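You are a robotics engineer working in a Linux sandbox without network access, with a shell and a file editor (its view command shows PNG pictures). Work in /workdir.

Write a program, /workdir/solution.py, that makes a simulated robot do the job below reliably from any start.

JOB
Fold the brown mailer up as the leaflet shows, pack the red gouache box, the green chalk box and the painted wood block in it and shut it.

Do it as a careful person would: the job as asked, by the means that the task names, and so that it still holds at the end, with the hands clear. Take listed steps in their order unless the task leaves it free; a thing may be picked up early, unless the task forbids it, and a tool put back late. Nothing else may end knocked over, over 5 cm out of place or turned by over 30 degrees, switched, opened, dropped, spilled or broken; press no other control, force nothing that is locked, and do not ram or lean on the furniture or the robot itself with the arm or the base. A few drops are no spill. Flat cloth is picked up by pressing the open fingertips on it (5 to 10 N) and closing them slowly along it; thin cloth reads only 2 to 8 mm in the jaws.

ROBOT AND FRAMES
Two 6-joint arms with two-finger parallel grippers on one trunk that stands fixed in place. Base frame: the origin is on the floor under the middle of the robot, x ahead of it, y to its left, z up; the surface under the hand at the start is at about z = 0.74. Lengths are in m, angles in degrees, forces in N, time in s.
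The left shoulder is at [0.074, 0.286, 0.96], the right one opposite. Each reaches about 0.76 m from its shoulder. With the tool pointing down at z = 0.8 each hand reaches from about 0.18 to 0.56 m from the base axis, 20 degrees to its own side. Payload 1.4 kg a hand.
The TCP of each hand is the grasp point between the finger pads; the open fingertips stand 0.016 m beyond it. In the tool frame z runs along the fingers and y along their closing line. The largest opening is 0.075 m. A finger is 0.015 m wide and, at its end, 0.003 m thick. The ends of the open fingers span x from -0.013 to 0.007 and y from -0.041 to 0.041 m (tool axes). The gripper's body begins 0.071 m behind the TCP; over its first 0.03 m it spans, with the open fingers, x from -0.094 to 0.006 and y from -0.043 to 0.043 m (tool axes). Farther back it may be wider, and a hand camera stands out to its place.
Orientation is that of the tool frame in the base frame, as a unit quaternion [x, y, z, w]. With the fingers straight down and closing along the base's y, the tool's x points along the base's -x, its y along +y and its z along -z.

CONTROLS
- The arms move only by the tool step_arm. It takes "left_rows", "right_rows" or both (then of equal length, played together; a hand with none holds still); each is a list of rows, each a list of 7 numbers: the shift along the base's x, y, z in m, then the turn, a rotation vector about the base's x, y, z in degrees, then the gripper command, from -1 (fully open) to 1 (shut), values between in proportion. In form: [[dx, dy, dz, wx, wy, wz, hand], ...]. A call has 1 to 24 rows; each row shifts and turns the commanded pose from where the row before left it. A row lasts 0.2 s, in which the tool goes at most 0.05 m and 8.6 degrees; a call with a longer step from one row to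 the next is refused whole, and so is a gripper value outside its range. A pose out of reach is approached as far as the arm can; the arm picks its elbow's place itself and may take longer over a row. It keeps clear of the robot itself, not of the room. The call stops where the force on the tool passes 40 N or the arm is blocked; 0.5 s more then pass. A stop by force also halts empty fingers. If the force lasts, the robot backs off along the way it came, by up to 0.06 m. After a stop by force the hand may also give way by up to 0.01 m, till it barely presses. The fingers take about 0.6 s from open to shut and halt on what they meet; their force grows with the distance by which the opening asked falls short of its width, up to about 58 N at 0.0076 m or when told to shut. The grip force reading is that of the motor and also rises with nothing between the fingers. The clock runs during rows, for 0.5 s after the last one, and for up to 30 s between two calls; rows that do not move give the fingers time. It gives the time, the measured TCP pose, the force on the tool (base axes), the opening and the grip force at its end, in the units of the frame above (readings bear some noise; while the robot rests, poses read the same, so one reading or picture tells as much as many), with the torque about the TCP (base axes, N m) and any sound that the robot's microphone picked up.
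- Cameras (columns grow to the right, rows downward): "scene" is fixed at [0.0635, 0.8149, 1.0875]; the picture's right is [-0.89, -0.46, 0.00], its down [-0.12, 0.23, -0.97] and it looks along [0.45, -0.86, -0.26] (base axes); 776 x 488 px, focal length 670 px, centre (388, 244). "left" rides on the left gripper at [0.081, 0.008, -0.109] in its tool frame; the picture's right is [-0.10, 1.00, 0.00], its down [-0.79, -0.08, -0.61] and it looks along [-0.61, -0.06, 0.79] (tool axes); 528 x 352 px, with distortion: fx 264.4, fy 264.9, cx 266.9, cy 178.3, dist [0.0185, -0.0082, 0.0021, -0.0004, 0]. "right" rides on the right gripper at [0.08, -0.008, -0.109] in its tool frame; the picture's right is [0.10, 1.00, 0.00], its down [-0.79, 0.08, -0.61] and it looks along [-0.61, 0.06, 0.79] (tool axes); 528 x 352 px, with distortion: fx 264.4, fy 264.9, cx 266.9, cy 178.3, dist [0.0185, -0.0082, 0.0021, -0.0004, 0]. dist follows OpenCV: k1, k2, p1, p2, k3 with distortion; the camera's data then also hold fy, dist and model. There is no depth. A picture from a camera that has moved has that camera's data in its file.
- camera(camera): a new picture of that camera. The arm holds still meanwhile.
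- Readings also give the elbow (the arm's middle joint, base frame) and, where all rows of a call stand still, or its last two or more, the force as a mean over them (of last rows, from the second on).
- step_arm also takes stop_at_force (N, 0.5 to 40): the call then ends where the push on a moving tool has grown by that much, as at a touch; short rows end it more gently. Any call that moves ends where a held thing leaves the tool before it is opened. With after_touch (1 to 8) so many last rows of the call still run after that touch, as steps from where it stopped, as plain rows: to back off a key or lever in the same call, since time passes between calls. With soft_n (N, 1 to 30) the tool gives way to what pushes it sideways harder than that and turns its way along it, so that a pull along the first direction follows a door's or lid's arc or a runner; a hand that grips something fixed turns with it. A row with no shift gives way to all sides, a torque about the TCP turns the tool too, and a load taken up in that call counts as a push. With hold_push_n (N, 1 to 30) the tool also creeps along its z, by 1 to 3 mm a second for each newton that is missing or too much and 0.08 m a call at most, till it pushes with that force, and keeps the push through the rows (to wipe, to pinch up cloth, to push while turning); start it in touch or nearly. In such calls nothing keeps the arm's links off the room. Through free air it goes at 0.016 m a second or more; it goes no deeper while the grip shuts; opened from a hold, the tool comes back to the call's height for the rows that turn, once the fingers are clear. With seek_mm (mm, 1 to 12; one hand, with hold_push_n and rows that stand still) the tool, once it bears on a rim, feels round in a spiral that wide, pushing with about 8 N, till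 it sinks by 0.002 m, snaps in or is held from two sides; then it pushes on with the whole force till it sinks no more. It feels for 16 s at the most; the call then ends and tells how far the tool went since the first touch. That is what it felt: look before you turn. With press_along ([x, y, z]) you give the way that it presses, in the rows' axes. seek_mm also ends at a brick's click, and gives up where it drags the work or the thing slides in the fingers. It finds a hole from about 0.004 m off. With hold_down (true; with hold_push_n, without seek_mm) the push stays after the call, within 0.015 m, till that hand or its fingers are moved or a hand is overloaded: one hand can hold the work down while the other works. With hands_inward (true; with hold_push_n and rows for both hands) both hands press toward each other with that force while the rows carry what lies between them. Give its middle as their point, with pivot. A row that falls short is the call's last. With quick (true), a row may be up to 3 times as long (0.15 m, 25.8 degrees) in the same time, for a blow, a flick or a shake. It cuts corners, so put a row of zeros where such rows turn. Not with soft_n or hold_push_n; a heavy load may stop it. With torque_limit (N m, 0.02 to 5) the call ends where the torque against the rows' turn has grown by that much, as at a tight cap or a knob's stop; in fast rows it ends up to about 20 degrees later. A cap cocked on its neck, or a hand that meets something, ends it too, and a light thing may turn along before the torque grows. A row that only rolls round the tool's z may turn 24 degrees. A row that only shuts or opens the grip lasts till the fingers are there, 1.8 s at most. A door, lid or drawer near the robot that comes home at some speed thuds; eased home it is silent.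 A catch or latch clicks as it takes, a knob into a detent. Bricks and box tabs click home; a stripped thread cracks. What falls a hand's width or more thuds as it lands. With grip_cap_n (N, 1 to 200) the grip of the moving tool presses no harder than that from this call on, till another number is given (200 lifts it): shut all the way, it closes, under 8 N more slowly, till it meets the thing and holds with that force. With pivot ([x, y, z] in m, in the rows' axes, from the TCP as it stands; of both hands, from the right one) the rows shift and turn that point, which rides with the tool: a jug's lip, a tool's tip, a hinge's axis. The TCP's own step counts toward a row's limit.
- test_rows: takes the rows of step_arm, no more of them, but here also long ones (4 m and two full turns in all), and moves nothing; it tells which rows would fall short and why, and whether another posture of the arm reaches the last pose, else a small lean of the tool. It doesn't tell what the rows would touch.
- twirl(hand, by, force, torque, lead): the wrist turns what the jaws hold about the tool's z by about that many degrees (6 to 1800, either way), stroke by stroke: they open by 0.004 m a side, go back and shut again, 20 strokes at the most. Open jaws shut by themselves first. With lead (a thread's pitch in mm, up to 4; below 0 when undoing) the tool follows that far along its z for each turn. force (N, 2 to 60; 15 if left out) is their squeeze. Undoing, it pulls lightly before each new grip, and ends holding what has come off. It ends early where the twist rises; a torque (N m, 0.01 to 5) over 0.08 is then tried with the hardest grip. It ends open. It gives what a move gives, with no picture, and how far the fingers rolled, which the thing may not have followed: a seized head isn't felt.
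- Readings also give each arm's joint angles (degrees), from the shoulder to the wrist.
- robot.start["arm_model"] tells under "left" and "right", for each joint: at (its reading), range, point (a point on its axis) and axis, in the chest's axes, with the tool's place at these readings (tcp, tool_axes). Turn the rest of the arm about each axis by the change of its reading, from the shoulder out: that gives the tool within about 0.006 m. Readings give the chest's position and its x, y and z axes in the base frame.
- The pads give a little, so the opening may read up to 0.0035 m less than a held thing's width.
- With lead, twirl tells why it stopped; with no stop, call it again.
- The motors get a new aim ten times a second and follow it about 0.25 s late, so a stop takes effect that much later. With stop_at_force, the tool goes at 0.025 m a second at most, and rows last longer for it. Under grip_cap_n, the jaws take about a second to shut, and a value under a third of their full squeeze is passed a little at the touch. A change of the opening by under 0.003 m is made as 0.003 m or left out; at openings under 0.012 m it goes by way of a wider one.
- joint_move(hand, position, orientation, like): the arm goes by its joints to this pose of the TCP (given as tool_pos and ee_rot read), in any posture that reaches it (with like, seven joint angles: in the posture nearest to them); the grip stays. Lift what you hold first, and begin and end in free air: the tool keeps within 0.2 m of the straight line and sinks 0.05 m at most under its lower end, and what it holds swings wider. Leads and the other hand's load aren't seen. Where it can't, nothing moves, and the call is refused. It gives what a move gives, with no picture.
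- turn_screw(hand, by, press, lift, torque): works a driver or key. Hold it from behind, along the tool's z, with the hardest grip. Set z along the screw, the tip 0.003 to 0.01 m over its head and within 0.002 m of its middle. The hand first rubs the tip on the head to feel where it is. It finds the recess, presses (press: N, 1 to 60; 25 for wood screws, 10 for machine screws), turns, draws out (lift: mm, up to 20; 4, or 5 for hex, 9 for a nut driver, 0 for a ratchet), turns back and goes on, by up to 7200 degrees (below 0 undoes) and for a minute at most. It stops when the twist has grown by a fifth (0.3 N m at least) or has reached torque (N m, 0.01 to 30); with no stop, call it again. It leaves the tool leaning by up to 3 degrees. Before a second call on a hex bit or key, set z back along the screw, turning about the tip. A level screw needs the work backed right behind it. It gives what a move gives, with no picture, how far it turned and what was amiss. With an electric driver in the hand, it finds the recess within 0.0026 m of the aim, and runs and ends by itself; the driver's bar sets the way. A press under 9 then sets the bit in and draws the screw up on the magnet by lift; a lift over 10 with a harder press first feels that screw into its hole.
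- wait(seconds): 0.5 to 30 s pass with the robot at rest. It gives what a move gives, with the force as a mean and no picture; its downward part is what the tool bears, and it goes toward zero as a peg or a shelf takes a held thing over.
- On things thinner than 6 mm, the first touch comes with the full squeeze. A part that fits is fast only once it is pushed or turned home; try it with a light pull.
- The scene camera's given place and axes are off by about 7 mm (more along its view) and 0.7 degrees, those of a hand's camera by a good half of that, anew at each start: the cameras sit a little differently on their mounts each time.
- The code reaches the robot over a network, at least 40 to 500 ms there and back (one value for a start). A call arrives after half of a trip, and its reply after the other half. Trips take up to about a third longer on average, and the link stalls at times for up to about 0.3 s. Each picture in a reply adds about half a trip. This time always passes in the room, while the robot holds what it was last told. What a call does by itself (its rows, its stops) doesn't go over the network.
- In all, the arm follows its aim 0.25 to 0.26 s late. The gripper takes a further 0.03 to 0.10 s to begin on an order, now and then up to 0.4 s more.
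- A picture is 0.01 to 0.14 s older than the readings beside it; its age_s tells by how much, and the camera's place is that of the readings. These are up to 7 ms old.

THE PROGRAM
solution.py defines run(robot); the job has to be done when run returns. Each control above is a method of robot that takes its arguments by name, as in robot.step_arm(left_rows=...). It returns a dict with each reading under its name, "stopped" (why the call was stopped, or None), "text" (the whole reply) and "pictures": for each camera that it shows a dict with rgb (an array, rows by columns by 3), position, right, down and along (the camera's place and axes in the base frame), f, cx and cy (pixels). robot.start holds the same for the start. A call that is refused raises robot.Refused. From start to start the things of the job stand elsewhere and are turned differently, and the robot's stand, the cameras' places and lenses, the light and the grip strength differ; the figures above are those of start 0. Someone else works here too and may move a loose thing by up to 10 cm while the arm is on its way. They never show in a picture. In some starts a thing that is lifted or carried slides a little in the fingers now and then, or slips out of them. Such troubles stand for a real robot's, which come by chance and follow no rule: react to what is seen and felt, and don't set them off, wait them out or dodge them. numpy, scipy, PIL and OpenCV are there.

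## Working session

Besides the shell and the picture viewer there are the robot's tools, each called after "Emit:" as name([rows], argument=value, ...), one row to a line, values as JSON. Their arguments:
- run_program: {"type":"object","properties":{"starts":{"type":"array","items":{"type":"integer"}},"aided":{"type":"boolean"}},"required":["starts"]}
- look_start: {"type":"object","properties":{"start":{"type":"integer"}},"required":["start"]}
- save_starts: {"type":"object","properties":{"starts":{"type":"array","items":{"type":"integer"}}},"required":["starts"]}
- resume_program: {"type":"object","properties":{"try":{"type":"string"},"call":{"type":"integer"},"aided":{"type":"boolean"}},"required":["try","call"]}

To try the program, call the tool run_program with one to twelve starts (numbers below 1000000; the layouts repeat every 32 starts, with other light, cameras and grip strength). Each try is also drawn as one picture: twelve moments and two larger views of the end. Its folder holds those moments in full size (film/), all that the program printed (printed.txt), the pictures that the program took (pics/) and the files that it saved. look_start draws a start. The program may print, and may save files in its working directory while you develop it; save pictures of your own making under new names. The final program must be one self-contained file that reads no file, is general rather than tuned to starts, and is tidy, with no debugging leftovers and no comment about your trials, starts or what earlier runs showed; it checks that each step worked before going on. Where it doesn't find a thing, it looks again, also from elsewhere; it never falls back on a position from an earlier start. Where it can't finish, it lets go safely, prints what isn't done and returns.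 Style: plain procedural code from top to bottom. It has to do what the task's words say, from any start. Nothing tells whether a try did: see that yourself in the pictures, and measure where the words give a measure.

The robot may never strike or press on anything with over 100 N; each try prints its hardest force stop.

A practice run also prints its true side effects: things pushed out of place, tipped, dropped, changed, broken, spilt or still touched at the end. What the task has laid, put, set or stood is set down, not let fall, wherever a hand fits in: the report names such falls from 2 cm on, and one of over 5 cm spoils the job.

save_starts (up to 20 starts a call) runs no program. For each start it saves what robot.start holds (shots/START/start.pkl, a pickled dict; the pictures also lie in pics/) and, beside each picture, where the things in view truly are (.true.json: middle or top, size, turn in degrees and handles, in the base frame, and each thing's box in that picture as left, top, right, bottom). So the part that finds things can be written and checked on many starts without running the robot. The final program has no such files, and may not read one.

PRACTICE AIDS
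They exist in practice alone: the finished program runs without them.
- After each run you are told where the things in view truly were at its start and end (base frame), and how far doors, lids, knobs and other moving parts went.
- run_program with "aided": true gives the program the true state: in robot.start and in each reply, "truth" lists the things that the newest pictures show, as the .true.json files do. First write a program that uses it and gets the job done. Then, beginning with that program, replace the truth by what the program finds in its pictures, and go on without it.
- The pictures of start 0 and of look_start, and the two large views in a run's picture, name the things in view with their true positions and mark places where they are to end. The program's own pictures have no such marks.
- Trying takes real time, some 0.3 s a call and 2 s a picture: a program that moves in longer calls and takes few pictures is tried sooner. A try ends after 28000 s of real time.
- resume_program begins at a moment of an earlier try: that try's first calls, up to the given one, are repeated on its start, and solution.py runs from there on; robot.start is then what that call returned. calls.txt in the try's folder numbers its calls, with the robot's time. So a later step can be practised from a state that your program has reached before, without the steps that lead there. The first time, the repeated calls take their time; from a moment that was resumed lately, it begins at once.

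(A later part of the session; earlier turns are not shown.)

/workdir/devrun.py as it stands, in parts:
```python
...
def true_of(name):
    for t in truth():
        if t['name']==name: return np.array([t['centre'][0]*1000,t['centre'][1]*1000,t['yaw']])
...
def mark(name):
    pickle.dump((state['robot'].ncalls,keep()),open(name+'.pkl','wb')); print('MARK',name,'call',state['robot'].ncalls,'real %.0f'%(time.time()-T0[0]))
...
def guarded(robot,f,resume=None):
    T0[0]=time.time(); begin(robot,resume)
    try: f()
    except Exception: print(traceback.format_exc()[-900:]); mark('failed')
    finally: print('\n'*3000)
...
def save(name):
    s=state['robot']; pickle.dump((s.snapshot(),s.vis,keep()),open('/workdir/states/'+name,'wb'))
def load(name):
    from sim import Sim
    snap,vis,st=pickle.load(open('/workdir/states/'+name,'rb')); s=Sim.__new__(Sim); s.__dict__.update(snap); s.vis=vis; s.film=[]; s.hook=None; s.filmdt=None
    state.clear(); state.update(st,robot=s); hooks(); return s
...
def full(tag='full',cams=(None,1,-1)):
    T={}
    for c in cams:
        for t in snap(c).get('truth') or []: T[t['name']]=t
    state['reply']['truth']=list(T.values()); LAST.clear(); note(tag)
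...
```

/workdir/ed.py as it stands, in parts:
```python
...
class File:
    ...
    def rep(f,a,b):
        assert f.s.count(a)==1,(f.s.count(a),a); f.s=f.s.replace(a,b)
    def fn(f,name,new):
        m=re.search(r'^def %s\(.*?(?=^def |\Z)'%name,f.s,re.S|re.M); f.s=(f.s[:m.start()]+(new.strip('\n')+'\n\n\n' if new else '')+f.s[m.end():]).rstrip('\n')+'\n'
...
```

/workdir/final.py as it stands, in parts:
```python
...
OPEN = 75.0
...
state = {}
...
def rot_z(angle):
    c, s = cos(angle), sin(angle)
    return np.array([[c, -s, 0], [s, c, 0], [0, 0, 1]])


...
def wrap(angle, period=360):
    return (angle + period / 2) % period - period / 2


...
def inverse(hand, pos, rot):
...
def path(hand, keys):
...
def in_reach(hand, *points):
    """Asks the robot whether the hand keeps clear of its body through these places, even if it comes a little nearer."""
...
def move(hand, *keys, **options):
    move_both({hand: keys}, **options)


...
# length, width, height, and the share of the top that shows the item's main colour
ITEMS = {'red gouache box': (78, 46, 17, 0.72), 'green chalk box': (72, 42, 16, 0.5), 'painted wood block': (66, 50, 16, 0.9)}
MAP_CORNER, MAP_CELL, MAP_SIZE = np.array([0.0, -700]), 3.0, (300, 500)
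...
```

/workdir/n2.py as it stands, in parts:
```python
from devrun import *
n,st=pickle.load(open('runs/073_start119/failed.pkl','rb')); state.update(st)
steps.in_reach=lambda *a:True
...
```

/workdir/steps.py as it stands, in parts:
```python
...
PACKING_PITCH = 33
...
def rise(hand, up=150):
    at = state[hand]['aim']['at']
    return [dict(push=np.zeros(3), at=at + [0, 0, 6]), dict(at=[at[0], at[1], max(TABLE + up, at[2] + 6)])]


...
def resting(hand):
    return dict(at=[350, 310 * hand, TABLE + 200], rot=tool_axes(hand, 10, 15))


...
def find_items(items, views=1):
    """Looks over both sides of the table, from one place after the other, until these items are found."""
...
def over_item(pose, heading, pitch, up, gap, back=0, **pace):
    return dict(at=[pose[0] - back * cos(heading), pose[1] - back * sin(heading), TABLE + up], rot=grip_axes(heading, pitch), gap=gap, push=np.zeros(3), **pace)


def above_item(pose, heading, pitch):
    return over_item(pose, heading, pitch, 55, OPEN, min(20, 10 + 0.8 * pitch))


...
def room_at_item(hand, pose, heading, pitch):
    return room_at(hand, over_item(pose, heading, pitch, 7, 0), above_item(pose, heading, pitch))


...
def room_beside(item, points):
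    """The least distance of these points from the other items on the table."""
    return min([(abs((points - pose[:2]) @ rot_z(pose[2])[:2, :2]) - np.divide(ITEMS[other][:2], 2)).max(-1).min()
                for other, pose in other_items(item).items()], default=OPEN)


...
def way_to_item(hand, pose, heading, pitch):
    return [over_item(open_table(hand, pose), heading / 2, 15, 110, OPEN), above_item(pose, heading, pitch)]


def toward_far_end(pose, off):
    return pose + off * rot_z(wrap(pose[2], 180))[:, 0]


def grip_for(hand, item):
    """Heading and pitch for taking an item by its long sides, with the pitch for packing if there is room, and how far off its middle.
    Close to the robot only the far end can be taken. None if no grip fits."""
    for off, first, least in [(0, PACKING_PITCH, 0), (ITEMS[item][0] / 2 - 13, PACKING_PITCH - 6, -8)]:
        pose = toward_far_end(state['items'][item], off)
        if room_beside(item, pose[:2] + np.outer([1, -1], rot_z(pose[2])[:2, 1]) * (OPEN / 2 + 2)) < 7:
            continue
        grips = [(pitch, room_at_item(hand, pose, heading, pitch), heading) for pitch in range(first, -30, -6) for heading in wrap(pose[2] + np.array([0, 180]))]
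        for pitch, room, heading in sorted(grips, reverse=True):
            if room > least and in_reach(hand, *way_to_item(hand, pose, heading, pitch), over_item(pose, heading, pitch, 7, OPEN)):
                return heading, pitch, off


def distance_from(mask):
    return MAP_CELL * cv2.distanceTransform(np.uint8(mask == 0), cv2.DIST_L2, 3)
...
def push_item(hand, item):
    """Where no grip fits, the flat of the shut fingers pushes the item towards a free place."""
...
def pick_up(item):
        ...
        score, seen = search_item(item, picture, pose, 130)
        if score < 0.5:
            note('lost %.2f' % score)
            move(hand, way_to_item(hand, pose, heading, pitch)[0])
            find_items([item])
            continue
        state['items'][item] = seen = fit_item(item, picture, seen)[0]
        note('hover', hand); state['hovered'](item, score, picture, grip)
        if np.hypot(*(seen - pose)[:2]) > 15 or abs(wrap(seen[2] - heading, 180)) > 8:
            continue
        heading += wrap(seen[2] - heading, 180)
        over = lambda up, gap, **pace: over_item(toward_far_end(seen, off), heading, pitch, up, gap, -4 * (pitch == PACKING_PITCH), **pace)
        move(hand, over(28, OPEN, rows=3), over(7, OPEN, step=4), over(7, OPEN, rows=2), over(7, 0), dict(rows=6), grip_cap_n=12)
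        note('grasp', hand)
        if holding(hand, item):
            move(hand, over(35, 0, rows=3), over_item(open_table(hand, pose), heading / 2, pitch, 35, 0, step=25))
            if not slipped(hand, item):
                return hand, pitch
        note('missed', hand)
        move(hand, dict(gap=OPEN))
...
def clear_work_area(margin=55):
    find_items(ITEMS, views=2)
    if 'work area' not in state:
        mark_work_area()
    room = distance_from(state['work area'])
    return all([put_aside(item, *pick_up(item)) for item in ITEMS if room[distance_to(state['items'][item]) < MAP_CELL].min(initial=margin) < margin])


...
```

```bash
cd /workdir && sed -n 760,1010p steps.py; cat wrapper.py; cat devrun.py
```

```text
    move(hand, astride(hand, (99, 48), (46, 62), 15, 40, rows=3), astride(hand, (98, 42), (50, 46), 26, 46, rows=3))
    note('rolled', hand)
    if np.linalg.norm(trailing(hand)) < 18:
        press_crest(hand)
    leave_side(hand)
    leave_side(-hand)
    note('left', 2)
    if state['clicks']:
        folds.update(dict.fromkeys([outer, top, inner, 'front', 'back', ('front ear', -hand), ('back ear', -hand)], 90))


def look_into_box(hand, item, floor):
    """Where the item lies in the box, on the others or beside them: ahead, out and turn. None if it is not seen there."""
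    move(hand, key(hand, -30, 60, 170, 15, 10, -80, OPEN))
    picture = take_picture(hand)
    move(hand, aside(hand))
    for level in (floor, CARD):
        score, pose = search_item(item, picture, state['box'], 55, level)
        note('inbox', hand); state['boxed'](item, score, pose, picture)
        ahead, left = (pose - state['box'])[:2] @ rot_z(wrap(state['box'][2], 90))[:2, :2]
        if score > 0.55 and abs(ahead) < 40 and abs(left) < 65:
            return ahead, hand * left, wrap(pose[2] - state['box'][2] + 90, 180)


def packing(hand, ahead, out, up, **more):
    return key(hand, ahead, out, up, 0, PACKING_PITCH, **more)


def leave_item(hand, item):
    move(hand, dict(gap=ITEMS[item][1] + 24), dict(rows=2), packing(hand, -5, 0, 100, gap=OPEN), aside(hand))


def make_way_for_tuck(hand, item, floor, ahead, out, turn):
    """Takes an item that lies too near the front wall anew and moves it back. Tells whether it could stay where it was."""
    length, width, *_ = ITEMS[item]
    if ahead - (length * cos(turn) + width * abs(sin(turn))) / 2 > -TUCK_WAY or abs(out) > 20 or abs(turn) > 12:
        return True
    shift = min(5 - ahead, 15)
    over = lambda ahead, up, gap=0, **pace: packing(hand, ahead, out, up, gap=gap, **pace)
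    move(hand, over(-25, 105, OPEN), over(0, 92, OPEN), over(0, floor + 28, OPEN, step=15), over(0, floor + 8, OPEN, step=4), dict(rows=2))
    move(hand, dict(gap=0), dict(rows=6), grip_cap_n=12)
    note('regrip', hand)
    if holding(hand, item):
        move(hand, over(0, floor + 16, rows=3), over(shift, floor + 16, step=5), over(shift, floor + 6, step=3), dict(rows=2))
        note('moved', hand)
    leave_item(hand, item)


def box_in_place(hand):
    pose, _, agreeing = fit_mailer([take_picture(hand)], state['box'], state['folds'])
    note('still %d %s' % (agreeing, pose - state['box']))
    return agreeing > 40 and np.hypot(*(pose - state['box'])[:2]) < 18


def pack(item, floor):
    """Lays the item in the middle of the box, on what lies there already. The other hand's camera watches the box meanwhile."""
    check_box([], [(-70, 150, 170, 10, 15, -50)])
    for hand in HANDS:
        lying = item in state['packed'] and look_into_box(hand, item, floor)
        if lying:
            return state['attempt'] > 7 or make_way_for_tuck(hand, item, floor, *lying)
    hand, pitch = pick_up(item)
    if pitch == PACKING_PITCH:
        way = [packing(hand, -25, 190, 35, step=25), packing(hand, -25, 165, 97), packing(hand, -25, 0, 97, step=25), packing(hand, 0, 0, 92)]
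        move_both({hand: [dict(rot=way[0]['rot']), *way], -hand: [key(-hand, -70, 235, 190, 20, 15, -50)]})
        note('carry', hand)
        if slipped(hand, item) or box_in_place(-hand):
            state['packed'].add(item)
            if holding(hand, item):
                move(hand, packing(hand, 0, 0, floor + 22, step=15), packing(hand, 0, 0, floor + 5, step=3), dict(rows=2))
                note('down', hand)
                slipped(hand, item)
            leave_item(hand, item)
            return False
        move(hand, *way[::-1])
    put_aside(item, hand, pitch)


def on_lid(lid, tuck, reach, off):
    """Ahead and up of a point off the outside of the tuck (reach from its crease) or of the lid (reach below 0)."""
    slope = lid + tuck * (reach > 0)
    return np.array([56.5 - 109.6 * sin(lid) - reach * sin(slope) + off * cos(slope), 70.7 + 109.6 * cos(lid) + reach * cos(slope) + off * sin(slope)])


def look_at_lid(*loose):
    return check_box(list(loose), [(-10, 230, 210, 15, 0, -85, OPEN), (-70, 230, 210, 15, 15, -50, OPEN)])


def fold_tuck(hand):
    """The other hand reaches over the flat wing and pinches the edge of the lid, while a fingertip sweeps the tuck round."""
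    def sweeping(tuck, out=45, force=0):
        ahead, up = on_lid(0, tuck, reach, 7.5)
        return key(hand, ahead, out, up, 70, np.interp(tuck, [0, 70], [26, 10]), -90, push=(-force * cos(tuck), 0, -force * sin(tuck)), tilt=np.interp(tuck, [0, 140], [-45, 20]))

    if look_at_lid('tuck')[0] > 55:
        return True
    state['folds']['tuck'] = 70
    reach = state.get('tuck reach', 43)
    force = 160 / reach
    at_lid = lambda out, gap, **more: key(-hand, 55, out, 125 + (out - 68) / 3, 72, 3, -90, gap, **more)
    move(-hand, key(-hand, 20, 210, 150, 50, 15, -55, 60), at_lid(170, 66), at_lid(68, 66, step=20), at_lid(68, 10, rows=6))
    shut(-hand, 25)
    note('clamp', -hand)
    need(pinching(-hand, 1), 'the fingers missed the lid')
    move(hand, key(hand, 40, 190, 190, 55, 15, -50), sweeping(-30, 130), sweeping(-30), *[sweeping(a, force=np.interp(a, [0, 40], [0, force])) for a in np.linspace(-20, 125, 17)])
    note('swept', hand)
    lag = trailing(hand)[2]
    state['tuck reach'] = np.clip(reach + 5 * np.sign(lag), 30, 53)       # a fingertip that ran ahead slipped off the edge, one that lags stuck near the crease
    move(hand, sweeping(125, force=force + np.clip((lag - 5) / 5, 0, 3)), dict(rows=5))
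    note('dwelt', hand)
    move(hand, *map(sweeping, np.linspace(120, 45, 6)), sweeping(45, 130))
    move(-hand, at_lid(68, 50, rows=4), at_lid(170, 50))
    note('free', hand)


def at_wing(hand, angle, gap, reach, **more):
    """The nearer fingertip on the outside of the wing as it stands at this angle."""
    return key(hand, 55 - reach * sin(angle) + 3 * cos(angle), 79.7 + reach * cos(angle) + 2 * sin(angle), 112, 76, 3, -90, gap, finger=-1, **more)


def fold_wing(hand):
    """The other hand holds the front wall. One finger sweeps the wing round, then both pinch it against the lid."""
    wing = 'wing', -hand
    if wing in state['folds'] and look_at_lid(wing)[0] > 60:
        return True
    state['folds'][wing] = 95
    reach = (42, 35, 28)[state['attempt'] % 3]       # nearer the crease if the edge has slipped off
    sweeping = lambda angle, **pace: at_wing(hand, angle, np.interp(angle, [45, 85, 125], [0, 66, 58]), reach, **pace)
    move(hand, key(hand, 20, 220, 160, 50, 15, -55))
    grip_front_wall(-hand)
    move(hand, at_wing(hand, -25, 0, 105), at_wing(hand, -50, 0, 55), *map(sweeping, range(-35, 46, 10)))
    note('sweep', hand)
    move(hand, *map(sweeping, range(55, 126, 10)))
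    note('sweep', hand)
    move(hand, at_wing(hand, 168, 13, 27, rows=7))
    shut(hand, 10)
    pause(1)
    note('pinch', hand)
    move(hand, sweeping(125, rows=6), at_wing(hand, 85, 62, 42, rows=4), key(hand, 20, 170, 130, 70, 8, -80, 60), key(hand, -20, 230, 150, 40, 15, -55))
    release_front_wall(-hand)
    note('left', 2)


def around_tuck(hand, lid, tuck, reach, above=0, squeeze=0, press=0, stiffen=0, **pace):
    """One fingertip on the lid and one on the tuck, this far from their crease. press pushes them on, stiffen pushes along the lid."""
    tilt = lid + tuck / 2 - 90
    outward = np.array([-sin(tilt), cos(tilt)])
    on_top, on_tuck = on_lid(lid, tuck, -reach, 1.5), on_lid(lid, tuck, reach, 1.5)
    ahead, up = (on_top + on_tuck) / 2 + (6 + above) * outward
    force = stiffen * np.array([sin(lid), -cos(lid)]) - press * outward
    return key(hand, ahead, 52, up, 70, 7, -90, min(np.linalg.norm(on_top - on_tuck) + above - squeeze, OPEN), push=(force[0], 0, force[1]), tilt=tilt, **pace)


def on_top_of_lid(hand, lid, tilt=8, gap=OPEN, force=0, **pace):
    ahead, up = on_lid(lid, 0, -35, 1.5) + 6 * np.array([-sin(tilt), cos(tilt)])
    return key(hand, ahead, 52, up, 70, 7, -90, gap, finger=1, push=(-force * cos(lid), 0, -force * sin(lid)), tilt=tilt, **pace)


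def lid_in_grip(hand, lid):
    """The lid's angle, as told by the place and the opening of the fingers around the tuck's crease."""
    ahead, _, up = (read_tip(hand)[0] - place(hand, 56.5, 0, 70.7)) @ rot_z(wrap(state['box'][2], 90))
    tilt, beyond = lid + TUCK_STOP / 2 - 90, read_gap(hand) / 2 * np.tan(np.radians(TUCK_STOP / 2)) - 8.7
    return np.degrees(np.arctan2(beyond * sin(tilt) - ahead, up + beyond * cos(tilt)))


def lead_tuck_in(hand, first):
    """Pinches the tuck against the wings and lowers the lid till the tuck's edge is behind the front wall. If it lands on the wall, takes it anew."""
    around = lambda *shape, **pace: around_tuck(hand, *shape, **pace)
    move(hand, key(hand, 40 - first, 170, 220, 55, 15, -50, 60), around(first, 72, 42, 45))
    for harder in (0, 1, 2):
        start, caught = np.array([first + 2, 72, 42, 0, 0, 0, 0]), np.array([first / 2 + 24, TUCK_STOP, 40, 0, 5 + 3 * harder, 1.7, 2.5 + harder])
        over_wall = caught + [22 - first / 2, 0, -5, 0, 0, 0, -1.2]
        move(hand, around(first, 72, 42, 8, step=12), around(*start, rows=2),
             *[around(*shape) for shape in start + np.minimum(np.outer(np.linspace(0.1, 1, 10), [1, 1, 1, 1, 1, 2, 2]), 1) * (caught - start)], grip_cap_n=10)
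        note('V', hand)
        move(hand, *[around(*shape) for shape in np.linspace(caught, over_wall, 8)[1:]], grip_cap_n=10)
        note('L46', hand)
        move(hand, *[around(lid, *over_wall[1:]) for lid in range(48, 71, 2)], grip_cap_n=10)
        note('L70 %.0f' % lid_in_grip(hand, 70), hand)
        if lid_in_grip(hand, 70) > 64:
            return
        first = 28
        move(hand, around(40, *over_wall[1:5], rows=6), around(first, 80, 40, 8, rows=6))
    raise Trouble('the tuck did not pass the front wall')


def shut_lid(hand):
    """The lid is shut if the finger has felt it go all the way down, and a look shows that it has stayed there."""
    lid = look_at_lid('lid', 'tuck')[0]
    if lid > 78 and state.get('lid down'):
        return True
    on_top = lambda *pose, **more: on_top_of_lid(hand, *pose, **more)
    if lid < 42:
        state['folds'].update(lid=30, tuck=65)
        lead_tuck_in(hand, max(lid, 0))
        move(hand, on_top(71, 24, 41, 4, rows=3), on_top(73, 8, 52, 4.5, rows=4), on_top(76, 6, 64, 4.5, rows=3), grip_cap_n=10)
        note('open', hand)
    else:
        move(hand, key(hand, -30, 170, 190, 50, 15, -50, OPEN), on_top(min(lid, 75) - 15), on_top(76, force=3, step=6))
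    state['folds'].update(lid=90, tuck=90)
    move(hand, *[on_top(lid, force=5) for lid in range(78, 91, 3)], on_top(91, force=9, rows=3))
    note('down', hand)
    state['lid down'] = trailing(hand)[2] < 0
    pause(8)
    move(hand, on_top(90, rows=3), on_top(84, rows=4), on_top(70, rows=3), key(hand, -30, 170, 130, 50, 15, -50))
    note('free', hand)


def jobs():
    floors = CARD + np.cumsum([0] + [height for _, _, height, _ in ITEMS.values()])
    return [('finding the mailer', survey), ('making room on the table', clear_work_area), ('turning the blank', turn_blank),
            ("lifting the front wall's edge", start_front_wall), ('folding the back wall', fold_back_wall), ('folding the front wall', fold_front_wall),
            ('turning the box', turn_box),
            *[('folding the %s ears' % HANDS[hand], fold_ears, hand) for hand in HANDS],
            *[('locking the %s side' % HANDS[hand], fold_side, hand) for hand in HANDS],
            *[('packing the ' + item, pack, item, floor) for item, floor in zip(ITEMS, floors)],
            ('folding the tuck', fold_tuck, 1),
            *[('folding the %s wing' % HANDS[hand], fold_wing, hand) for hand in HANDS],
            ('shutting the lid', shut_lid, -1)]


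def persist(step, *arguments):
    """A step looks first, does what is still missing and tells whether it found its work done. If it keeps failing, an item may have got in its way."""
    for attempt in range(10):
        state['attempt'] = attempt
        try:
            if attempt == 5 and 'work area' in state and not state['packed']:
                withdraw()
                clear_work_area(30)
            if step(*arguments):
                return True
        except (Trouble, state['robot'].Refused) as trouble:
            print('Trying again:', trouble)
            withdraw()
    return False


def run(robot):
    state.update(robot=robot, reply=robot.start)
    for hand in HANDS:
        start_arm(hand)
    left = jobs()
    while left and persist(*left[0][1:]):
        print('Done:', left.pop(0)[0])
    withdraw()
    if left:
        print('Not done:', ', '.join(what for what, *_ in left))
import sys; sys.path.insert(0,'/workdir')
from devrun import *
def run(robot): guarded(robot,lambda:whole())
"""dev wrapper for the real simulator (and the stand-in)"""
import os,time,pickle,traceback,numpy as np
np.set_printoptions(precision=1,suppress=True,linewidth=200)
import steps
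from steps import *
SH={'front wall':'F','back wall':'B','lid':'Lid','tuck flap':'T','left ':'l','right ':'r','front ear':'fe','back ear':'be','outer wall':'O','wall top':'t','inner wall':'I','lid wing':'W'}
def short(n):
    n=n[13:]
    for a,b in SH.items():
        if n==a or (a not in('lid',) and a in n): n=n.replace(a,b)
    return n
def truth(): return state['reply'].get('truth') or []
def true_of(name):
    for t in truth():
        if t['name']==name: return np.array([t['centre'][0]*1000,t['centre'][1]*1000,t['yaw']])
def box_truth(): return true_of('brown mailer')
def true_folds():
    o={}
    for t in truth():
        n=t['name'][13:]
        if 'now' in t and t['name'].startswith('brown mailer '):
            s=1 if n.startswith('right') else -1 if n.startswith('left') else 0; n=n.split(' ',1)[1] if s else n
            n={'front wall':'front','back wall':'back','tuck flap':'tuck','outer wall':'outer','wall top':'top','inner wall':'inner','lid wing':'wing'}.get(n,n); o[(n,s) if s else n]=t['now']
    return o
LAST={}; SHOW=[0]; EXACT=[]
def note(tag,hand=None):
    o='%3d %3.0f %-6s'%(state['robot'].ncalls,state['reply']['time'],tag); Rb=rot_z(wrap(state['box'][2],90)) if 'box' in state else np.eye(3); I=lambda v:'('+','.join('%d'%round(x) for x in v)+')'
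    for h in ([hand] if hand in(1,-1) else list(HANDS) if hand==2 else []):
        p,R=read_tip(h); a=state[h]['aim']; m=np.array([1,h,1])
        o+=' %s e%s w%.0f F%s g%.0f'%(HANDS[h][0],I((p-a['at'])@Rb*m),np.linalg.norm(turn_vector(R@a['rot'].T)),I(reading(h,'contact_force')@Rb*m),read_gap(h))
    for t in truth():
        if 'now' in t and abs(t['now']-LAST.get(t['name'],0))>1.5: o+=' %s=%d'%(short(t['name']),round(t['now'])); LAST[t['name']]=t['now']
    if EXACT and tag=='crest': T=true_folds(); o+=' |'+' '.join('%.1f'%T[n,-hand] if (n,-hand) in T else '-' for n in('outer','top','inner'))+'|'
    b=box_truth()
    if b is not None and 'box' in state:
        d=b-state['box']; d[2]=wrap(d[2])
        if np.abs(d-LAST.get('box',0)).max()>1: o+=' box'+I(d); LAST['box']=d
    for t in truth():
        if t['name']=='brown mailer' and t.get('tilt'): o+=' tilt%d'%t['tilt']
    if state.get('margin',99)<6: o+=' margin%d'%state['margin']
    state['margin']=99; r=state['robot']
    o+=' '.join(getattr(r,'heard',[])); r.heard=[]
    if type(r).__name__=='Sim':
        if getattr(r,'clear',999)<45: o+=' CLEAR%d'%r.clear
        r.clear=999; t=r.touch; r.touch={}; g={}
        for (a,b),f in t.items():
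            if f>.3 and (hand not in(1,-1) or a.startswith(HANDS[hand]) or 'finger' not in a or b not in('base',)):
                k=a[0]+a.split()[-1].replace('finger','f').split('.')[0]+'|'+(short(' '*13+b) if 'finger' not in b else b); g[k]=max(g.get(k,0),f)
        o+='  {'+' '.join('%s %.0f'%x for x in g.items() if x[1]>SHOW[0])+'}'
        o+=' <'+' '.join('%s|%s %.0f'%(short(' '*13+a),short(' '*13+b),f) for (a,b),f in getattr(r,'cards',{}).items() if f>max(1,SHOW[0]))+'>'; r.cards={(0,0):0}
    print(o,flush=True)
import motion
steps.note=motion.note=note
class Proxy:
    def __init__(s,r,n): s.r=r; s.ncalls=n; s.heard=[]; s.Refused=r.Refused; s.start=r.start
    def call(s,name,**kw):
        assert time.time()-T0[0]<LIMIT[0],'out of real time'
        o=getattr(s.r,name)(**kw); s.ncalls+=1
        if name=='camera': SEEN.append(o.get('truth') or [])
        s.heard+=[' ['+l[:70]+']' for l in o['text'].split('\n') if any(w in l.lower() for w in('sound','hear','microphone','click','thud','snap'))]; return o
    def step_arm(s,**k): return s.call('step_arm',**k)
    def camera(s,**k): return s.call('camera',**k)
    def test_rows(s,**k): return s.call('test_rows',**k)
    def wait(s,**k): return s.call('wait',**k)
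    def joint_move(s,**k): return s.call('joint_move',**k)
def begin(robot,resume=None):
    state.clear(); LAST.clear(); hooks()
    if resume:
        n,st=pickle.load(open('/workdir/runs/%s/%s.pkl'%resume,'rb')); state.update(st,robot=Proxy(robot,n))
        for h in HANDS: state[h]['aim'].setdefault('contact',np.zeros(3)); state[h]['command']=(*state[h]['command'][:2],state[h]['aim']['gap'])
        if 'truth' in robot.start: state['reply']['truth']=robot.start['truth']
    else:
        state.update(robot=robot if type(robot).__name__=='Sim' else Proxy(robot,0),reply=robot.start)
        for h in HANDS:
            if robot.start['pictures']: start_arm(h)
            else: state[h]=dict(offsets=np.zeros(6),shift=np.zeros(3)); start_from_readings(h)
def keep(): return {k:(dict(v,pictures={}) if k=='reply' else v) for k,v in state.items() if k not in('robot','dev') and not callable(v)}
def mark(name):
    pickle.dump((state['robot'].ncalls,keep()),open(name+'.pkl','wb')); print('MARK',name,'call',state['robot'].ncalls,'real %.0f'%(time.time()-T0[0]))
T0=[0]; LIMIT=[9000]
def guarded(robot,f,resume=None):
    T0[0]=time.time(); begin(robot,resume)
    try: f()
    except Exception: print(traceback.format_exc()[-900:]); mark('failed')
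    finally: print('\n'*3000)
def snap(hand=None):
    return state['robot'].camera(camera=HANDS.get(hand,'scene'))
# stand-in
def local(s,exact=True):
    begin(s)
    if exact:
        for h in HANDS: state[h]['offsets']=s.off[HANDS[h]].copy(); start_from_readings(h)
        state['box']=box_truth()
def save(name):
    s=state['robot']; pickle.dump((s.snapshot(),s.vis,keep()),open('/workdir/states/'+name,'wb'))
def load(name):
    from sim import Sim
    snap,vis,st=pickle.load(open('/workdir/states/'+name,'rb')); s=Sim.__new__(Sim); s.__dict__.update(snap); s.vis=vis; s.film=[]; s.hook=None; s.filmdt=None
    state.clear(); state.update(st,robot=s); hooks(); return s
FAR=[(.33,-.45,0),(.5,-.45,0),(.45,.52,0)]
def look(loose,name=None,**kw):
    pics=look_at_box(loose,**kw); T=true_folds(); note('look')
    print('      agree',state['agree'],' '.join('%s %.0f/%s'%(k if isinstance(k,str) else k[0]+'%+d'%k[1],state['folds'][k],'%.0f'%T[k] if k in T else '?') for k in loose))
    if name: pickle.dump((pics,T,box_truth(),{k:v for k,v in state.items() if k not in('robot','dev')}),open(name+'.pics','wb'))
def known():
    state['folds'].update(true_folds())
def preset(folds,box=(.4,0,-90),**kw):
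    """stand-in with creases already set: name -> (largest angle, angle now)"""
    from sim import Sim
    import mujoco
    s=Sim(15,mailer=box,items=kw.pop('items',FAR),render=kw.pop('render',False),**kw)
    for h in HANDS: pass
    local(s); move_both({h:[key(h,-40,230,150,20,20)] for h in HANDS})
    for n,(mx,now) in folds.items():
        for c in [c for c in s.cr if c==n or c.split(' ',1)[-1]==n]:
            i=s.cr.index(c); s.amax[i]=np.radians(mx); s.d.qpos[s.ca[i]]=np.radians(now); s.rest[i]=max(np.radians(now*.84),.57*np.radians(mx)-.15); s.anchor[i]=np.radians(now)+.02
    mujoco.mj_forward(s.m,s.d); pause(.5); state['box']=box_truth(); state['folds']=true_folds(); note('preset'); return s
WALLS={'front wall':(160,89),'back wall':(162,90),'tuck flap':(70,10)}
EARS=dict(WALLS,**{'front ear':(160,85),'back ear':(145,82)})
def full(tag='full',cams=(None,1,-1)):
    T={}
    for c in cams:
        for t in snap(c).get('truth') or []: T[t['name']]=t
    state['reply']['truth']=list(T.values()); LAST.clear(); note(tag)
TRAY=dict(WALLS,**{'front wall':(142,90),'back wall':(142,90),'front ear':(160,90),'back ear':(145,90),'outer wall':(92,90),'wall top':(90,90),'inner wall':(125,90)})
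STACK=[(.405,0,0,.0032),(.405,0,0,.0204),(.405,0,0,.0366)]

SEEN=[]; OVERRIDE=[]; SCENE=[]
def merge(n):
    T={t['name']:t for t in truth()}
    for L in SEEN[-n:]: T.update({t['name']:t for t in L})
    if T: state['reply']['truth']=list(T.values())
def nm(k): return k if isinstance(k,str) else k[0]+'%+d'%k[1]
def dump(tag,*data):
    if type(state['robot']).__name__!='Sim': pickle.dump((*data,{k:v for k,v in keep().items() if k not in('table','work area','reply')}),open('%s%03d.pics'%(tag,state['robot'].ncalls),'wb'))
def half(p): return dict(p,rgb=cv2.imencode('.jpg',np.uint8(p['rgb'].round()),[1,98,cv2.IMWRITE_JPEG_SAMPLING_FACTOR,cv2.IMWRITE_JPEG_SAMPLING_FACTOR_444])[1],warmth=0,blueness=0)
def whole_pic(p):
    rgb=np.float32(cv2.imdecode(p['rgb'],1)); c=state[p['hand']]['table_colour']; S=rgb.sum(2)+20
    return dict(p,rgb=rgb,warmth=((rgb[...,0]-rgb[...,1])/S-c[0])/.105,blueness=((rgb[...,2]-rgb[...,1])/S-c[1])/.105)
def looked(pics,loose,pose,folds,agree,n):
    merge(len(pics)); T=true_folds(); B=box_truth(); dump('look',list(map(half,pics)),loose,T,B); bad=''
    txt=' '.join('%s %.0f/%s'%(nm(k),folds[k],'%.0f'%T[k] if k in T else '?') for k in loose)
    if B is not None:
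        d=pose-B; d[2]=wrap(d[2]); txt+=' err%s'%d
        if np.hypot(*d[:2])>18 or abs(d[2])>5: bad=' WRONG POSE'; pose=B.copy() if OVERRIDE else pose
    for k in loose:
        if k in T and abs(T[k]-folds[k])>15: bad+=' WRONG '+nm(k); folds[k]=T[k] if OVERRIDE else folds[k]
    if SCENE and type(state['robot']).__name__!='Sim': snap(); merge(1)
    state['box']=pose; note('look'); print('         agree %d/%d'%(agree,n),txt,bad,flush=True); return pose,folds
def item_err(item,pose):
    t=true_of(item)
    if t is None: return '?'
    d=pose-t; d[2]=wrap(d[2],180); return str(d)
def hovered(item,score,pic,grip): merge(1); dump('item',half(pic),item,true_of(item)); print('         %s score %.2f at %s err %s grip %s'%(item[:5],score,state['items'][item],item_err(item,state['items'][item]),np.array(grip)))
def packed(item,score,pose,pic):
    merge(1); dump('in',half(pic),item,true_of(item)); t=true_of(item); B=box_truth()
    print('         %s score %.2f err %s'%(item[:5],score,item_err(item,pose)),'' if t is None or B is None else 'from box %s'%np.r_[(t-B)[:2],wrap(t[2]-B[2]-90,180)],[(round(x['centre'][2]*1000-740),x.get('tilt',0)) for x in truth() if x['name']==item])
def surveyed():
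    merge(4); print('         edge',state['edge'],'far',state['far'],'lid hand',state['lid_hand'],'box',state['box'],*['%s %.2f %s'%(i[:3],s,item_err(i,p)) for i,(s,p) in state['found'].items()])
    m=np.dstack([state['table']*120,state['table']*120+state['work area']*100,state['work area']*100]).astype('u1')
    for p in state['items'].values(): m[distance_to(p)<25]=255
    cv2.imwrite('map.png',m[::-1,::-1])
def hooks(): state.update(looked=looked,hovered=hovered,boxed=packed,surveyed=surveyed)
TAGS='survey cleared turn edge back front box ears+1 ears-1 side+1 side-1 red gre pai tuck wing+1 wing-1 shut'.split()
def whole(first=None,last=None,tries=None):
    for name,(what,*job) in list(zip(TAGS,jobs()))[TAGS.index(first) if first else 0:TAGS.index(last)+1 if last else None]:
        print('==',name); EXACT[:]=[1]*name.startswith('side'); SCENE[:]=[1]*(name[:4] in('tuck','wing','shut')); need(persist(*job),what); mark(name)
    if not last: withdraw(); full('end')
def which(robot,cands):
    """the (run, mark) whose reply is the one that this resumed run starts with"""
    for c in cands:
        n,st=pickle.load(open('/workdir/runs/%s/%s.pkl'%c[:2],'rb'))
        if np.allclose(st['reply']['left_tool_pos'],robot.start['left_tool_pos'],atol=6e-4) and abs(st['reply']['time']-robot.start['time'])<1: return c
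    raise SystemExit('no mark fits')
def resumed(robot,cands,tries=1):
    c=which(robot,cands); print('began',time.strftime('%X'),c); guarded(robot,lambda:whole(*c[2:],tries=tries),c[:2])
```

```bash
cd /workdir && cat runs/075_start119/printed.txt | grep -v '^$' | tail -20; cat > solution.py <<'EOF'
import sys; sys.path.insert(0,'/workdir')
from devrun import *
import collections
def go():
    item='red gouache box'; hand=-1
    print(state['items'][item], state['edge'], state[hand]['aim']['at'], state[hand]['shift'], state[hand]['offsets'])
    find_items([item]); print(state['items'][item], true_of(item))
    move(-hand,*rise(-hand,130),resting(-hand))
    r=state['robot']; real=r.test_rows; log=[]
    def spy(**k):
        try: o=real(**k)
        except r.Refused as e: log.append('REFUSED '+str(e)[:200]); raise
        log.append(o['text'][:400].replace('\n',' | ')); return o
    r.test_rows=spy
    old=steps.in_reach
    def loud(hand,*points):
        log.clear(); ok=old(hand,*points)
        if len(seen)<14: print(ok,[np.round(p['at']).tolist() for p in points[1:4]],np.round(points[-1]['rot'][:,2],2),log[-1] if log else 'TROUBLE')
        seen.append(ok); return ok
    steps.in_reach=loud
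    seen=[]; print('GRIP',grip_for(hand,item),len(seen))
    seen=[]
    try: push_item(hand,item)
    except Trouble as t: print(t,len(seen))
def run(robot): guarded(robot,go,('073_start119','failed'))
EOF
```

```text
Trying again: the red gouache box is out of reach
Trying again: the red gouache box is out of reach
Trying again: the red gouache box is out of reach
Trying again: the red gouache box is out of reach
Trying again: the red gouache box is out of reach
Trying again: the red gouache box is out of reach
Trying again: the red gouache box is out of reach
Trying again: the red gouache box is out of reach
Trying again: the red gouache box is out of reach
Traceback (most recent call last):
  File "/workdir/devrun.py", line 83, in guarded
    try: f()
         ~^^
  File "solution.py", line 4, in go
    state['attempt']=0; need(persist(clear_work_area),'cleared'); mark('cleared'); full('end')
                        ~~~~^^^^^^^^^^^^^^^^^^^^^^^^^^^^^^^^^^^^
  File "/workdir/steps.py", line 61, in need
    raise Trouble(what)
motion.Trouble: cleared
MARK failed call 627 real 241
```

Emit:
resume_program(try="073_start119", call=276, aided=true)

```text
start 119: the program ran to its end; ended at 322 s after 28 calls; force stops 0; side effects: none; picture: runs/076_start119/film.png
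truly, at the start (base frame, m): brown mailer middle [0.32, 0.168, 0.741], turned -131.0 degrees; red gouache box middle [0.222, -0.162, 0.748], turned -136.0 degrees; brown mailer inside top [0.323, 0.165, 0.743], turned -131.0 degrees; green chalk box middle [0.351, -0.154, 0.748], turned -6.0 degrees; painted wood block middle [0.287, 0.491, 0.748], turned -59.0 degrees; brown mailer right back ear middle [0.315, 0.024, 0.741], turned to 0.0 degrees (shut 90.0, open 0.0); brown mailer right wall top middle [0.214, 0.044, 0.741], turned to 0.0 degrees (shut 90.0, open 0.0); brown mailer right inner wall middle [0.19, 0.016, 0.741], turned to 0.0 degrees (shut 90.0, open 0.0); brown mailer right outer wall middle [0.239, 0.073, 0.741], turned to -0.0 degrees (shut 90.0, open 0.0); brown mailer right lid wing middle [0.388, -0.03, 0.741], turned to 0.0 degrees (shut 90.0, open 0.0); brown mailer back wall middle [0.39, 0.108, 0.741], turned to -0.0 degrees (shut 90.0, open 0.0); brown mailer right front ear middle [0.179, 0.141, 0.741], turned to -0.0 degrees (shut 90.0, open 0.0); brown mailer lid middle [0.457, 0.05, 0.741], turned to -0.0 degrees (shut 90.0, open 0.0); brown mailer left front ear middle [0.326, 0.312, 0.741], turned to -0.0 degrees (shut 90.0, open 0.0); brown mailer front wall middle [0.252, 0.227, 0.741], turned to 0.0 degrees (shut 90.0, open 0.0); brown mailer left outer wall middle [0.402, 0.263, 0.741], turned to -0.0 degrees (shut 90.0, open 0.0)
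truly, at the end (base frame, m): brown mailer middle [0.32, 0.168, 0.741], turned -131.0 degrees; red gouache box middle [0.189, -0.116, 0.748], turned -133.0 degrees; brown mailer inside top [0.323, 0.165, 0.743], turned -131.0 degrees; green chalk box middle [0.351, -0.154, 0.748], turned -6.0 degrees; painted wood block middle [0.287, 0.491, 0.748], turned -59.0 degrees; brown mailer left front ear middle [0.326, 0.312, 0.741], turned to -0.0 degrees (shut 90.0, open 0.0); brown mailer left outer wall middle [0.402, 0.263, 0.741], turned to -0.0 degrees (shut 90.0, open 0.0); brown mailer left wall top middle [0.427, 0.292, 0.741], turned to 0.0 degrees (shut 90.0, open 0.0); brown mailer left inner wall middle [0.451, 0.32, 0.741], turned to 0.0 degrees (shut 90.0, open 0.0); brown mailer front wall middle [0.252, 0.227, 0.741], turned to 0.0 degrees (shut 90.0, open 0.0); brown mailer left back ear middle [0.462, 0.195, 0.741], turned to 0.0 degrees (shut 90.0, open 0.0); brown mailer right lid wing middle [0.388, -0.03, 0.741], turned to 0.0 degrees (shut 90.0, open 0.0); brown mailer back wall middle [0.39, 0.108, 0.741], turned to -0.0 degrees (shut 90.0, open 0.0); brown mailer right back ear middle [0.315, 0.024, 0.741], turned to 0.0 degrees (shut 90.0, open 0.0); brown mailer right inner wall middle [0.19, 0.016, 0.741], turned to 0.0 degrees (shut 90.0, open 0.0); brown mailer right front ear middle [0.179, 0.141, 0.741], turned to -0.0 degrees (shut 90.0, open 0.0)
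truly, parts that move: brown mailer right back ear turns from 90 (shut) to 0 (open) degrees: 0 at the start, 0 to 0 on the way, 0 at the end; brown mailer right wall top turns from 90 (shut) to 0 (open) degrees: 0 at the start, 0 to 0 on the way, 0 at the end; brown mailer right inner wall turns from 90 (shut) to 0 (open) degrees: 0 at the start, 0 to 0 on the way, 0 at the end; brown mailer right outer wall turns from 90 (shut) to 0 (open) degrees: -0 at the start, -0 to -0 on the way, -0 at the end; brown mailer right lid wing turns from 90 (shut) to 0 (open) degrees: 0 at the start, 0 to 0 on the way, 0 at the end; brown mailer back wall turns from 90 (shut) to 0 (open) degrees: -0 at the start, -0 to -0 on the way, -0 at the end; brown mailer right front ear turns from 90 (shut) to 0 (open) degrees: -0 at the start, -0 to -0 on the way, -0 at the end; brown mailer lid turns from 90 (shut) to 0 (open) degrees: -0 at the start, -0 to -0 on the way, -0 at the end
```

```bash
cd /workdir && cp final_070.py solution.py; grep -v '^$' runs/076_start119/printed.txt | cut -c1-600
```

```text
[ 184.3 -122.4   46.5] 135.0 [ 350. -310.  940.] [ 9.9  5.  -9.1] [-0.5 -0.8  0.8  3.8  1.4 -3.4]
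[ 184.3 -122.3   46.7] [ 189. -116. -133.]
False [[210.0, -95.0, 795.0], [202.0, -103.0, 747.0]] [-0.3 -0.3 -0.9] right hand would fall short: row 3 (row 3: the arm would meet the robot's body; short by 0.024 m and 0.0 degrees; no clear posture reaches the last pose from here; it does with the tool turned by [-10.0, 11.0, 0.0] degrees about the base axes)
GRIP None 1
True [[376.0, -367.0, 795.0]] [ 0.5  0.  -0.8] every row is in reach
False [[181.0, -79.0, 810.0], [179.0, -59.0, 768.0], [179.0, -59.0, 748.0]] [-0.6  0.  -0.8] right hand would fall short: row 3, 4 (row 3: the arm would meet the robot's body; short by 0.039 m and 0.0 degrees; another posture of the arm reaches the last pose)
False [[167.0, -102.0, 810.0], [154.0, -87.0, 768.0], [154.0, -87.0, 748.0]] [-0.6  0.  -0.8] right hand would fall short: row 2, 3, 4, 5 (row 2: the arm would meet the robot's body; short by 0.05 m and 10.0 degrees; another posture of the arm reaches the last pose)
False [[168.0, -93.0, 810.0], [158.0, -75.0, 768.0], [158.0, -75.0, 748.0]] [-0.6  0.  -0.8] right hand would fall short: row 2, 3, 4, 5 (row 2: the arm would meet the robot's body; short by 0.042 m and 8.0 degrees; another posture of the arm reaches the last pose)
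False [[163.0, -106.0, 810.0], [147.0, -94.0, 768.0], [147.0, -94.0, 748.0]] [-0.6  0.  -0.8] right hand would fall short: row 2, 3, 4, 5 (row 2: the arm would meet the robot's body; short by 0.061 m and 14.0 degrees; another posture of the arm reaches the last pose)
False [[173.0, -85.0, 810.0], [167.0, -66.0, 768.0], [167.0, -66.0, 748.0]] [-0.6  0.  -0.8] right hand would fall short: row 2, 3, 4, 5 (row 2: the arm would meet the robot's body; short by 0.025 m and 4.0 degrees; another posture of the arm reaches the last pose)
False [[153.0, -108.0, 810.0], [135.0, -99.0, 768.0], [135.0, -99.0, 748.0]] [-0.6  0.3 -0.8] right hand would fall short: row 2, 3, 4, 5 (row 2: the arm would meet the robot's body; short by 0.074 m and 19.0 degrees; another posture of the arm reaches the last pose)
False [[153.0, -108.0, 810.0], [135.0, -99.0, 768.0], [135.0, -99.0, 748.0]] [-0.6  0.  -0.8] right hand would fall short: row 2, 3, 4, 5, 6 (row 2: the arm would meet the robot's body; short by 0.078 m and 21.0 degrees; no clear posture reaches the last pose from here; it does with the tool turned by [-3.0, 14.0, 3.0] degrees about the base axes)
False [[181.0, -79.0, 810.0], [179.0, -59.0, 768.0], [179.0, -59.0, 748.0]] [-0.6  0.  -0.8] right hand would fall short: row 3, 4 (row 3: the arm would meet the robot's body; short by 0.039 m and 0.0 degrees; another posture of the arm reaches the last pose)
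False [[143.0, -140.0, 810.0], [124.0, -148.0, 768.0], [124.0, -148.0, 748.0]] [-0.6  0.  -0.8] right hand would fall short: row 2, 3, 4, 5, 6 (row 2: the arm would meet the robot's body; short by 0.077 m and 22.0 degrees; no clear posture reaches the last pose from here; it does with the tool turned by [11.0, 27.0, -6.0] degrees about the base axes)
False [[149.0, -147.0, 810.0], [133.0, -158.0, 768.0], [133.0, -158.0, 748.0]] [-0.6  0.  -0.8] right hand would fall short: row 2, 3, 4, 5, 6 (row 2: the arm would meet the robot's body; short by 0.065 m and 17.0 degrees; no clear posture reaches the last pose from here; it does with the tool turned by [6.0, 29.0, -2.0] degrees about the base axes)
False [[158.0, -151.0, 810.0], [144.0, -165.0, 768.0], [144.0, -165.0, 748.0]] [-0.6  0.  -0.8] right hand would fall short: row 2, 3, 4, 5, 6 (row 2: the arm would meet the robot's body; short by 0.051 m and 13.0 degrees; no clear posture reaches the last pose from here; it does with the tool turned by [-8.0, 10.0, 7.0] degrees about the base axes)
False [[162.0, -159.0, 810.0], [152.0, -176.0, 768.0], [152.0, -176.0, 748.0]] [-0.6  0.  -0.8] right hand would fall short: row 2, 3, 4, 5, 6 (row 2: the arm would meet the robot's body; short by 0.039 m and 9.0 degrees; no clear posture reaches the last pose from here; it does with the tool turned by [-10.0, 8.0, 8.0] degrees about the base axes)
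False [[170.0, -165.0, 810.0], [163.0, -184.0, 768.0], [163.0, -184.0, 748.0]] [-0.6  0.  -0.8] right hand would fall short: row 2, 3, 4, 5, 6 (row 2: the arm would meet the robot's body; short by 0.024 m and 5.0 degrees; no clear posture reaches the last pose from here; it does with the tool turned by [-11.0, 5.0, 8.0] degrees about the base axes)
the red gouache box is out of reach 14
```

```bash
cd /workdir && grep -n "ITEMS" vision.py | head -3; cat > t31.py <<'EOF'
from devrun import *
n,st=pickle.load(open('runs/073_start119/failed.pkl','rb')); state.update(st)
item='red gouache box'; hand=-1
pose=toward_far_end(state['items'][item],26)
for heading in (46.5,26.5):
  for pitch in range(-15,-60,-6):
    p=over_item(pose,heading,pitch,7,OPEN); q=above_item(pose,heading,pitch)
    print(heading,pitch,round(room_at_item(hand,pose,heading,pitch),1),inverse(hand,p['at']-state[hand]['shift']-16*p['rot'][:,2],p['rot'])[0],inverse(hand,q['at']-state[hand]['shift']-16*q['rot'][:,2],q['rot'])[0])
EOF
python3 t31.py; cat t24.py
```

```text
10:ITEMS = {'red gouache box': (78, 46, 17, 0.72), 'green chalk box': (72, 42, 16, 0.5), 'painted wood block': (66, 50, 16, 0.9)}
372:    length, width, height, coloured = ITEMS[item]
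391:    length, width, height, _ = ITEMS[item]
46.5 -15 -25.8 [ 52.9  34.5 116.5  43.9  88.3   6.2] [ 52.9  27.7 113.6  53.7  88.4   6.1]
46.5 -21 -13.6 [ 52.6  40.1 109.9  50.9  87.8   5.7] [ 52.5  34.3 106.   60.6  87.9   5.6]
46.5 -27 -1.9 [ 52.3  45.9 103.1  57.9  87.4   5.2] [52.1 41.1 98.2 67.6 87.5  5. ]
46.5 -33 4.7 [52.1 51.8 96.2 64.8 87.   4.7] [51.8 47.9 90.1 74.9 87.1  4.5]
46.5 -39 -3.3 [51.9 57.8 89.2 71.8 86.6  4.2] [51.6 54.9 81.6 82.4 86.8  4. ]
46.5 -45 -11.7 [51.7 63.9 82.1 78.9 86.3  3.7] [51.4 62.1 72.6 90.3 86.5  3.5]
46.5 -51 -20.7 [51.6 70.2 74.7 86.  86.   3.2] [51.3 69.6 62.7 98.6 86.3  3. ]
46.5 -57 -31.2 [51.5 76.7 67.  93.2 85.8  2.7] [ 51.1  77.9  51.3 107.7  86.1   2.5]
26.5 -15 -34.2 [ 47.4  33.2 118.9  42.   84.7  20.3] [ 47.3  26.1 116.   52.   84.7  20.2]
26.5 -21 -20.0 [ 46.4  38.6 112.7  48.5  83.   18.7] [ 46.   32.6 108.9  58.4  83.1  18.3]
26.5 -27 -5.3 [ 45.5  44.2 106.4  55.1  81.5  17.1] [ 44.9  39.1 101.7  65.   81.8  16.5]
26.5 -33 7.6 [44.8 50.  99.9 61.8 80.2 15.5] [44.  45.7 94.2 71.9 80.6 14.8]
26.5 -39 0.1 [44.2 55.8 93.4 68.5 79.  13.9] [43.2 52.4 86.3 79.1 79.6 13.1]
26.5 -45 -7.8 [43.7 61.8 86.7 75.2 78.  12.3] [42.6 59.3 78.1 86.5 78.7 11.5]
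26.5 -51 -16.2 [43.2 67.9 79.8 82.1 77.1 10.7] [42.  66.4 69.3 94.3 78.   9.9]
26.5 -57 -25.4 [42.9 74.1 72.7 89.1 76.3  9.1] [ 41.6  73.9  59.6 102.5  77.4   8.4]
from devrun import *
import json,glob
state.update(box=np.array([392,0,-90.]),folds={'front':90})
for n in range(32):
    T={}
    for f in glob.glob('shots/%d/pics/*.true.json'%n):
        d=json.load(open(f)); d=d if isinstance(d,list) else d.get('things',d)
        for t in d: T[t['name']]=t
    o=''
    for it in ITEMS:
        if it not in T: o+=' | ?'; continue
        t=T[it]; p=np.array([t['centre'][0]*1000,t['centre'][1]*1000,t['yaw']]); h,hd,pt=grip_for(p); r=room_at_item(h,p,hd,pt)
        o+=' | %4d %4d h%4d p%3d r%3d%s'%(p[0],p[1],hd,pt,r,'!' if r<0 else ' ')
    print('%2d'%n,o)
```

```bash
cd /workdir && cat ed.py; cat > p.py <<'EOF'
from ed import File
f=File('steps.py')
f.fn('grip_for','''def grip_for(hand, item):
    """Heading and pitch for taking an item by its long sides, with the pitch for packing if there is room, and how far off its middle.
    Close to the robot only the far end can be taken, and a little askew at that. None if no grip fits."""
    end = ITEMS[item][0] / 2 - 13
    for off, skew, first, least in [(0, 0, PACKING_PITCH, 0), (end, 0, PACKING_PITCH - 6, -8), (end, 15, PACKING_PITCH - 6, -8)]:
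        pose = toward_far_end(state['items'][item], off)
        if room_beside(item, pose[:2] + np.outer([1, -1], rot_z(pose[2])[:2, 1]) * (OPEN / 2 + 2)) < 7:
            continue
        headings = [heading - np.clip(heading, -skew, skew) for heading in wrap(pose[2] + np.array([0, 180]))]
        grips = [(pitch, room_at_item(hand, pose, heading, pitch), heading) for pitch in range(first, -34 if off else -30, -6) for heading in headings]
        for pitch, room, heading in sorted(grips, reverse=True):
            if room > least and in_reach(hand, *way_to_item(hand, pose, heading, pitch), over_item(pose, heading, pitch, 7, OPEN)):
                return heading, pitch, off
''')
f.rep('''abs(wrap(seen[2] - heading, 180)) > 8:
            continue
        heading += wrap(seen[2] - heading, 180)
''','''abs(wrap(seen[2] - pose[2], 180)) > 8:
            continue
        heading += wrap(seen[2] - pose[2], 180)
''')
f.save()
EOF
python3 p.py; cat > solution.py <<'EOF'
import sys; sys.path.insert(0,'/workdir')
from devrun import *
def go():
    state['attempt']=0; clear_work_area(); mark('cleared'); full('end')
def run(robot): guarded(robot,go,('073_start119','failed'))
EOF
```

```text
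import re
class File:
    def __init__(f,n): f.n=n; f.s=open(n).read()
    def rep(f,a,b):
        assert f.s.count(a)==1,(f.s.count(a),a); f.s=f.s.replace(a,b)
    def fn(f,name,new):
        m=re.search(r'^def %s\(.*?(?=^def |\Z)'%name,f.s,re.S|re.M); f.s=(f.s[:m.start()]+(new.strip('\n')+'\n\n\n' if new else '')+f.s[m.end():]).rstrip('\n')+'\n'
    def save(f): open(f.n,'w').write(f.s)
```

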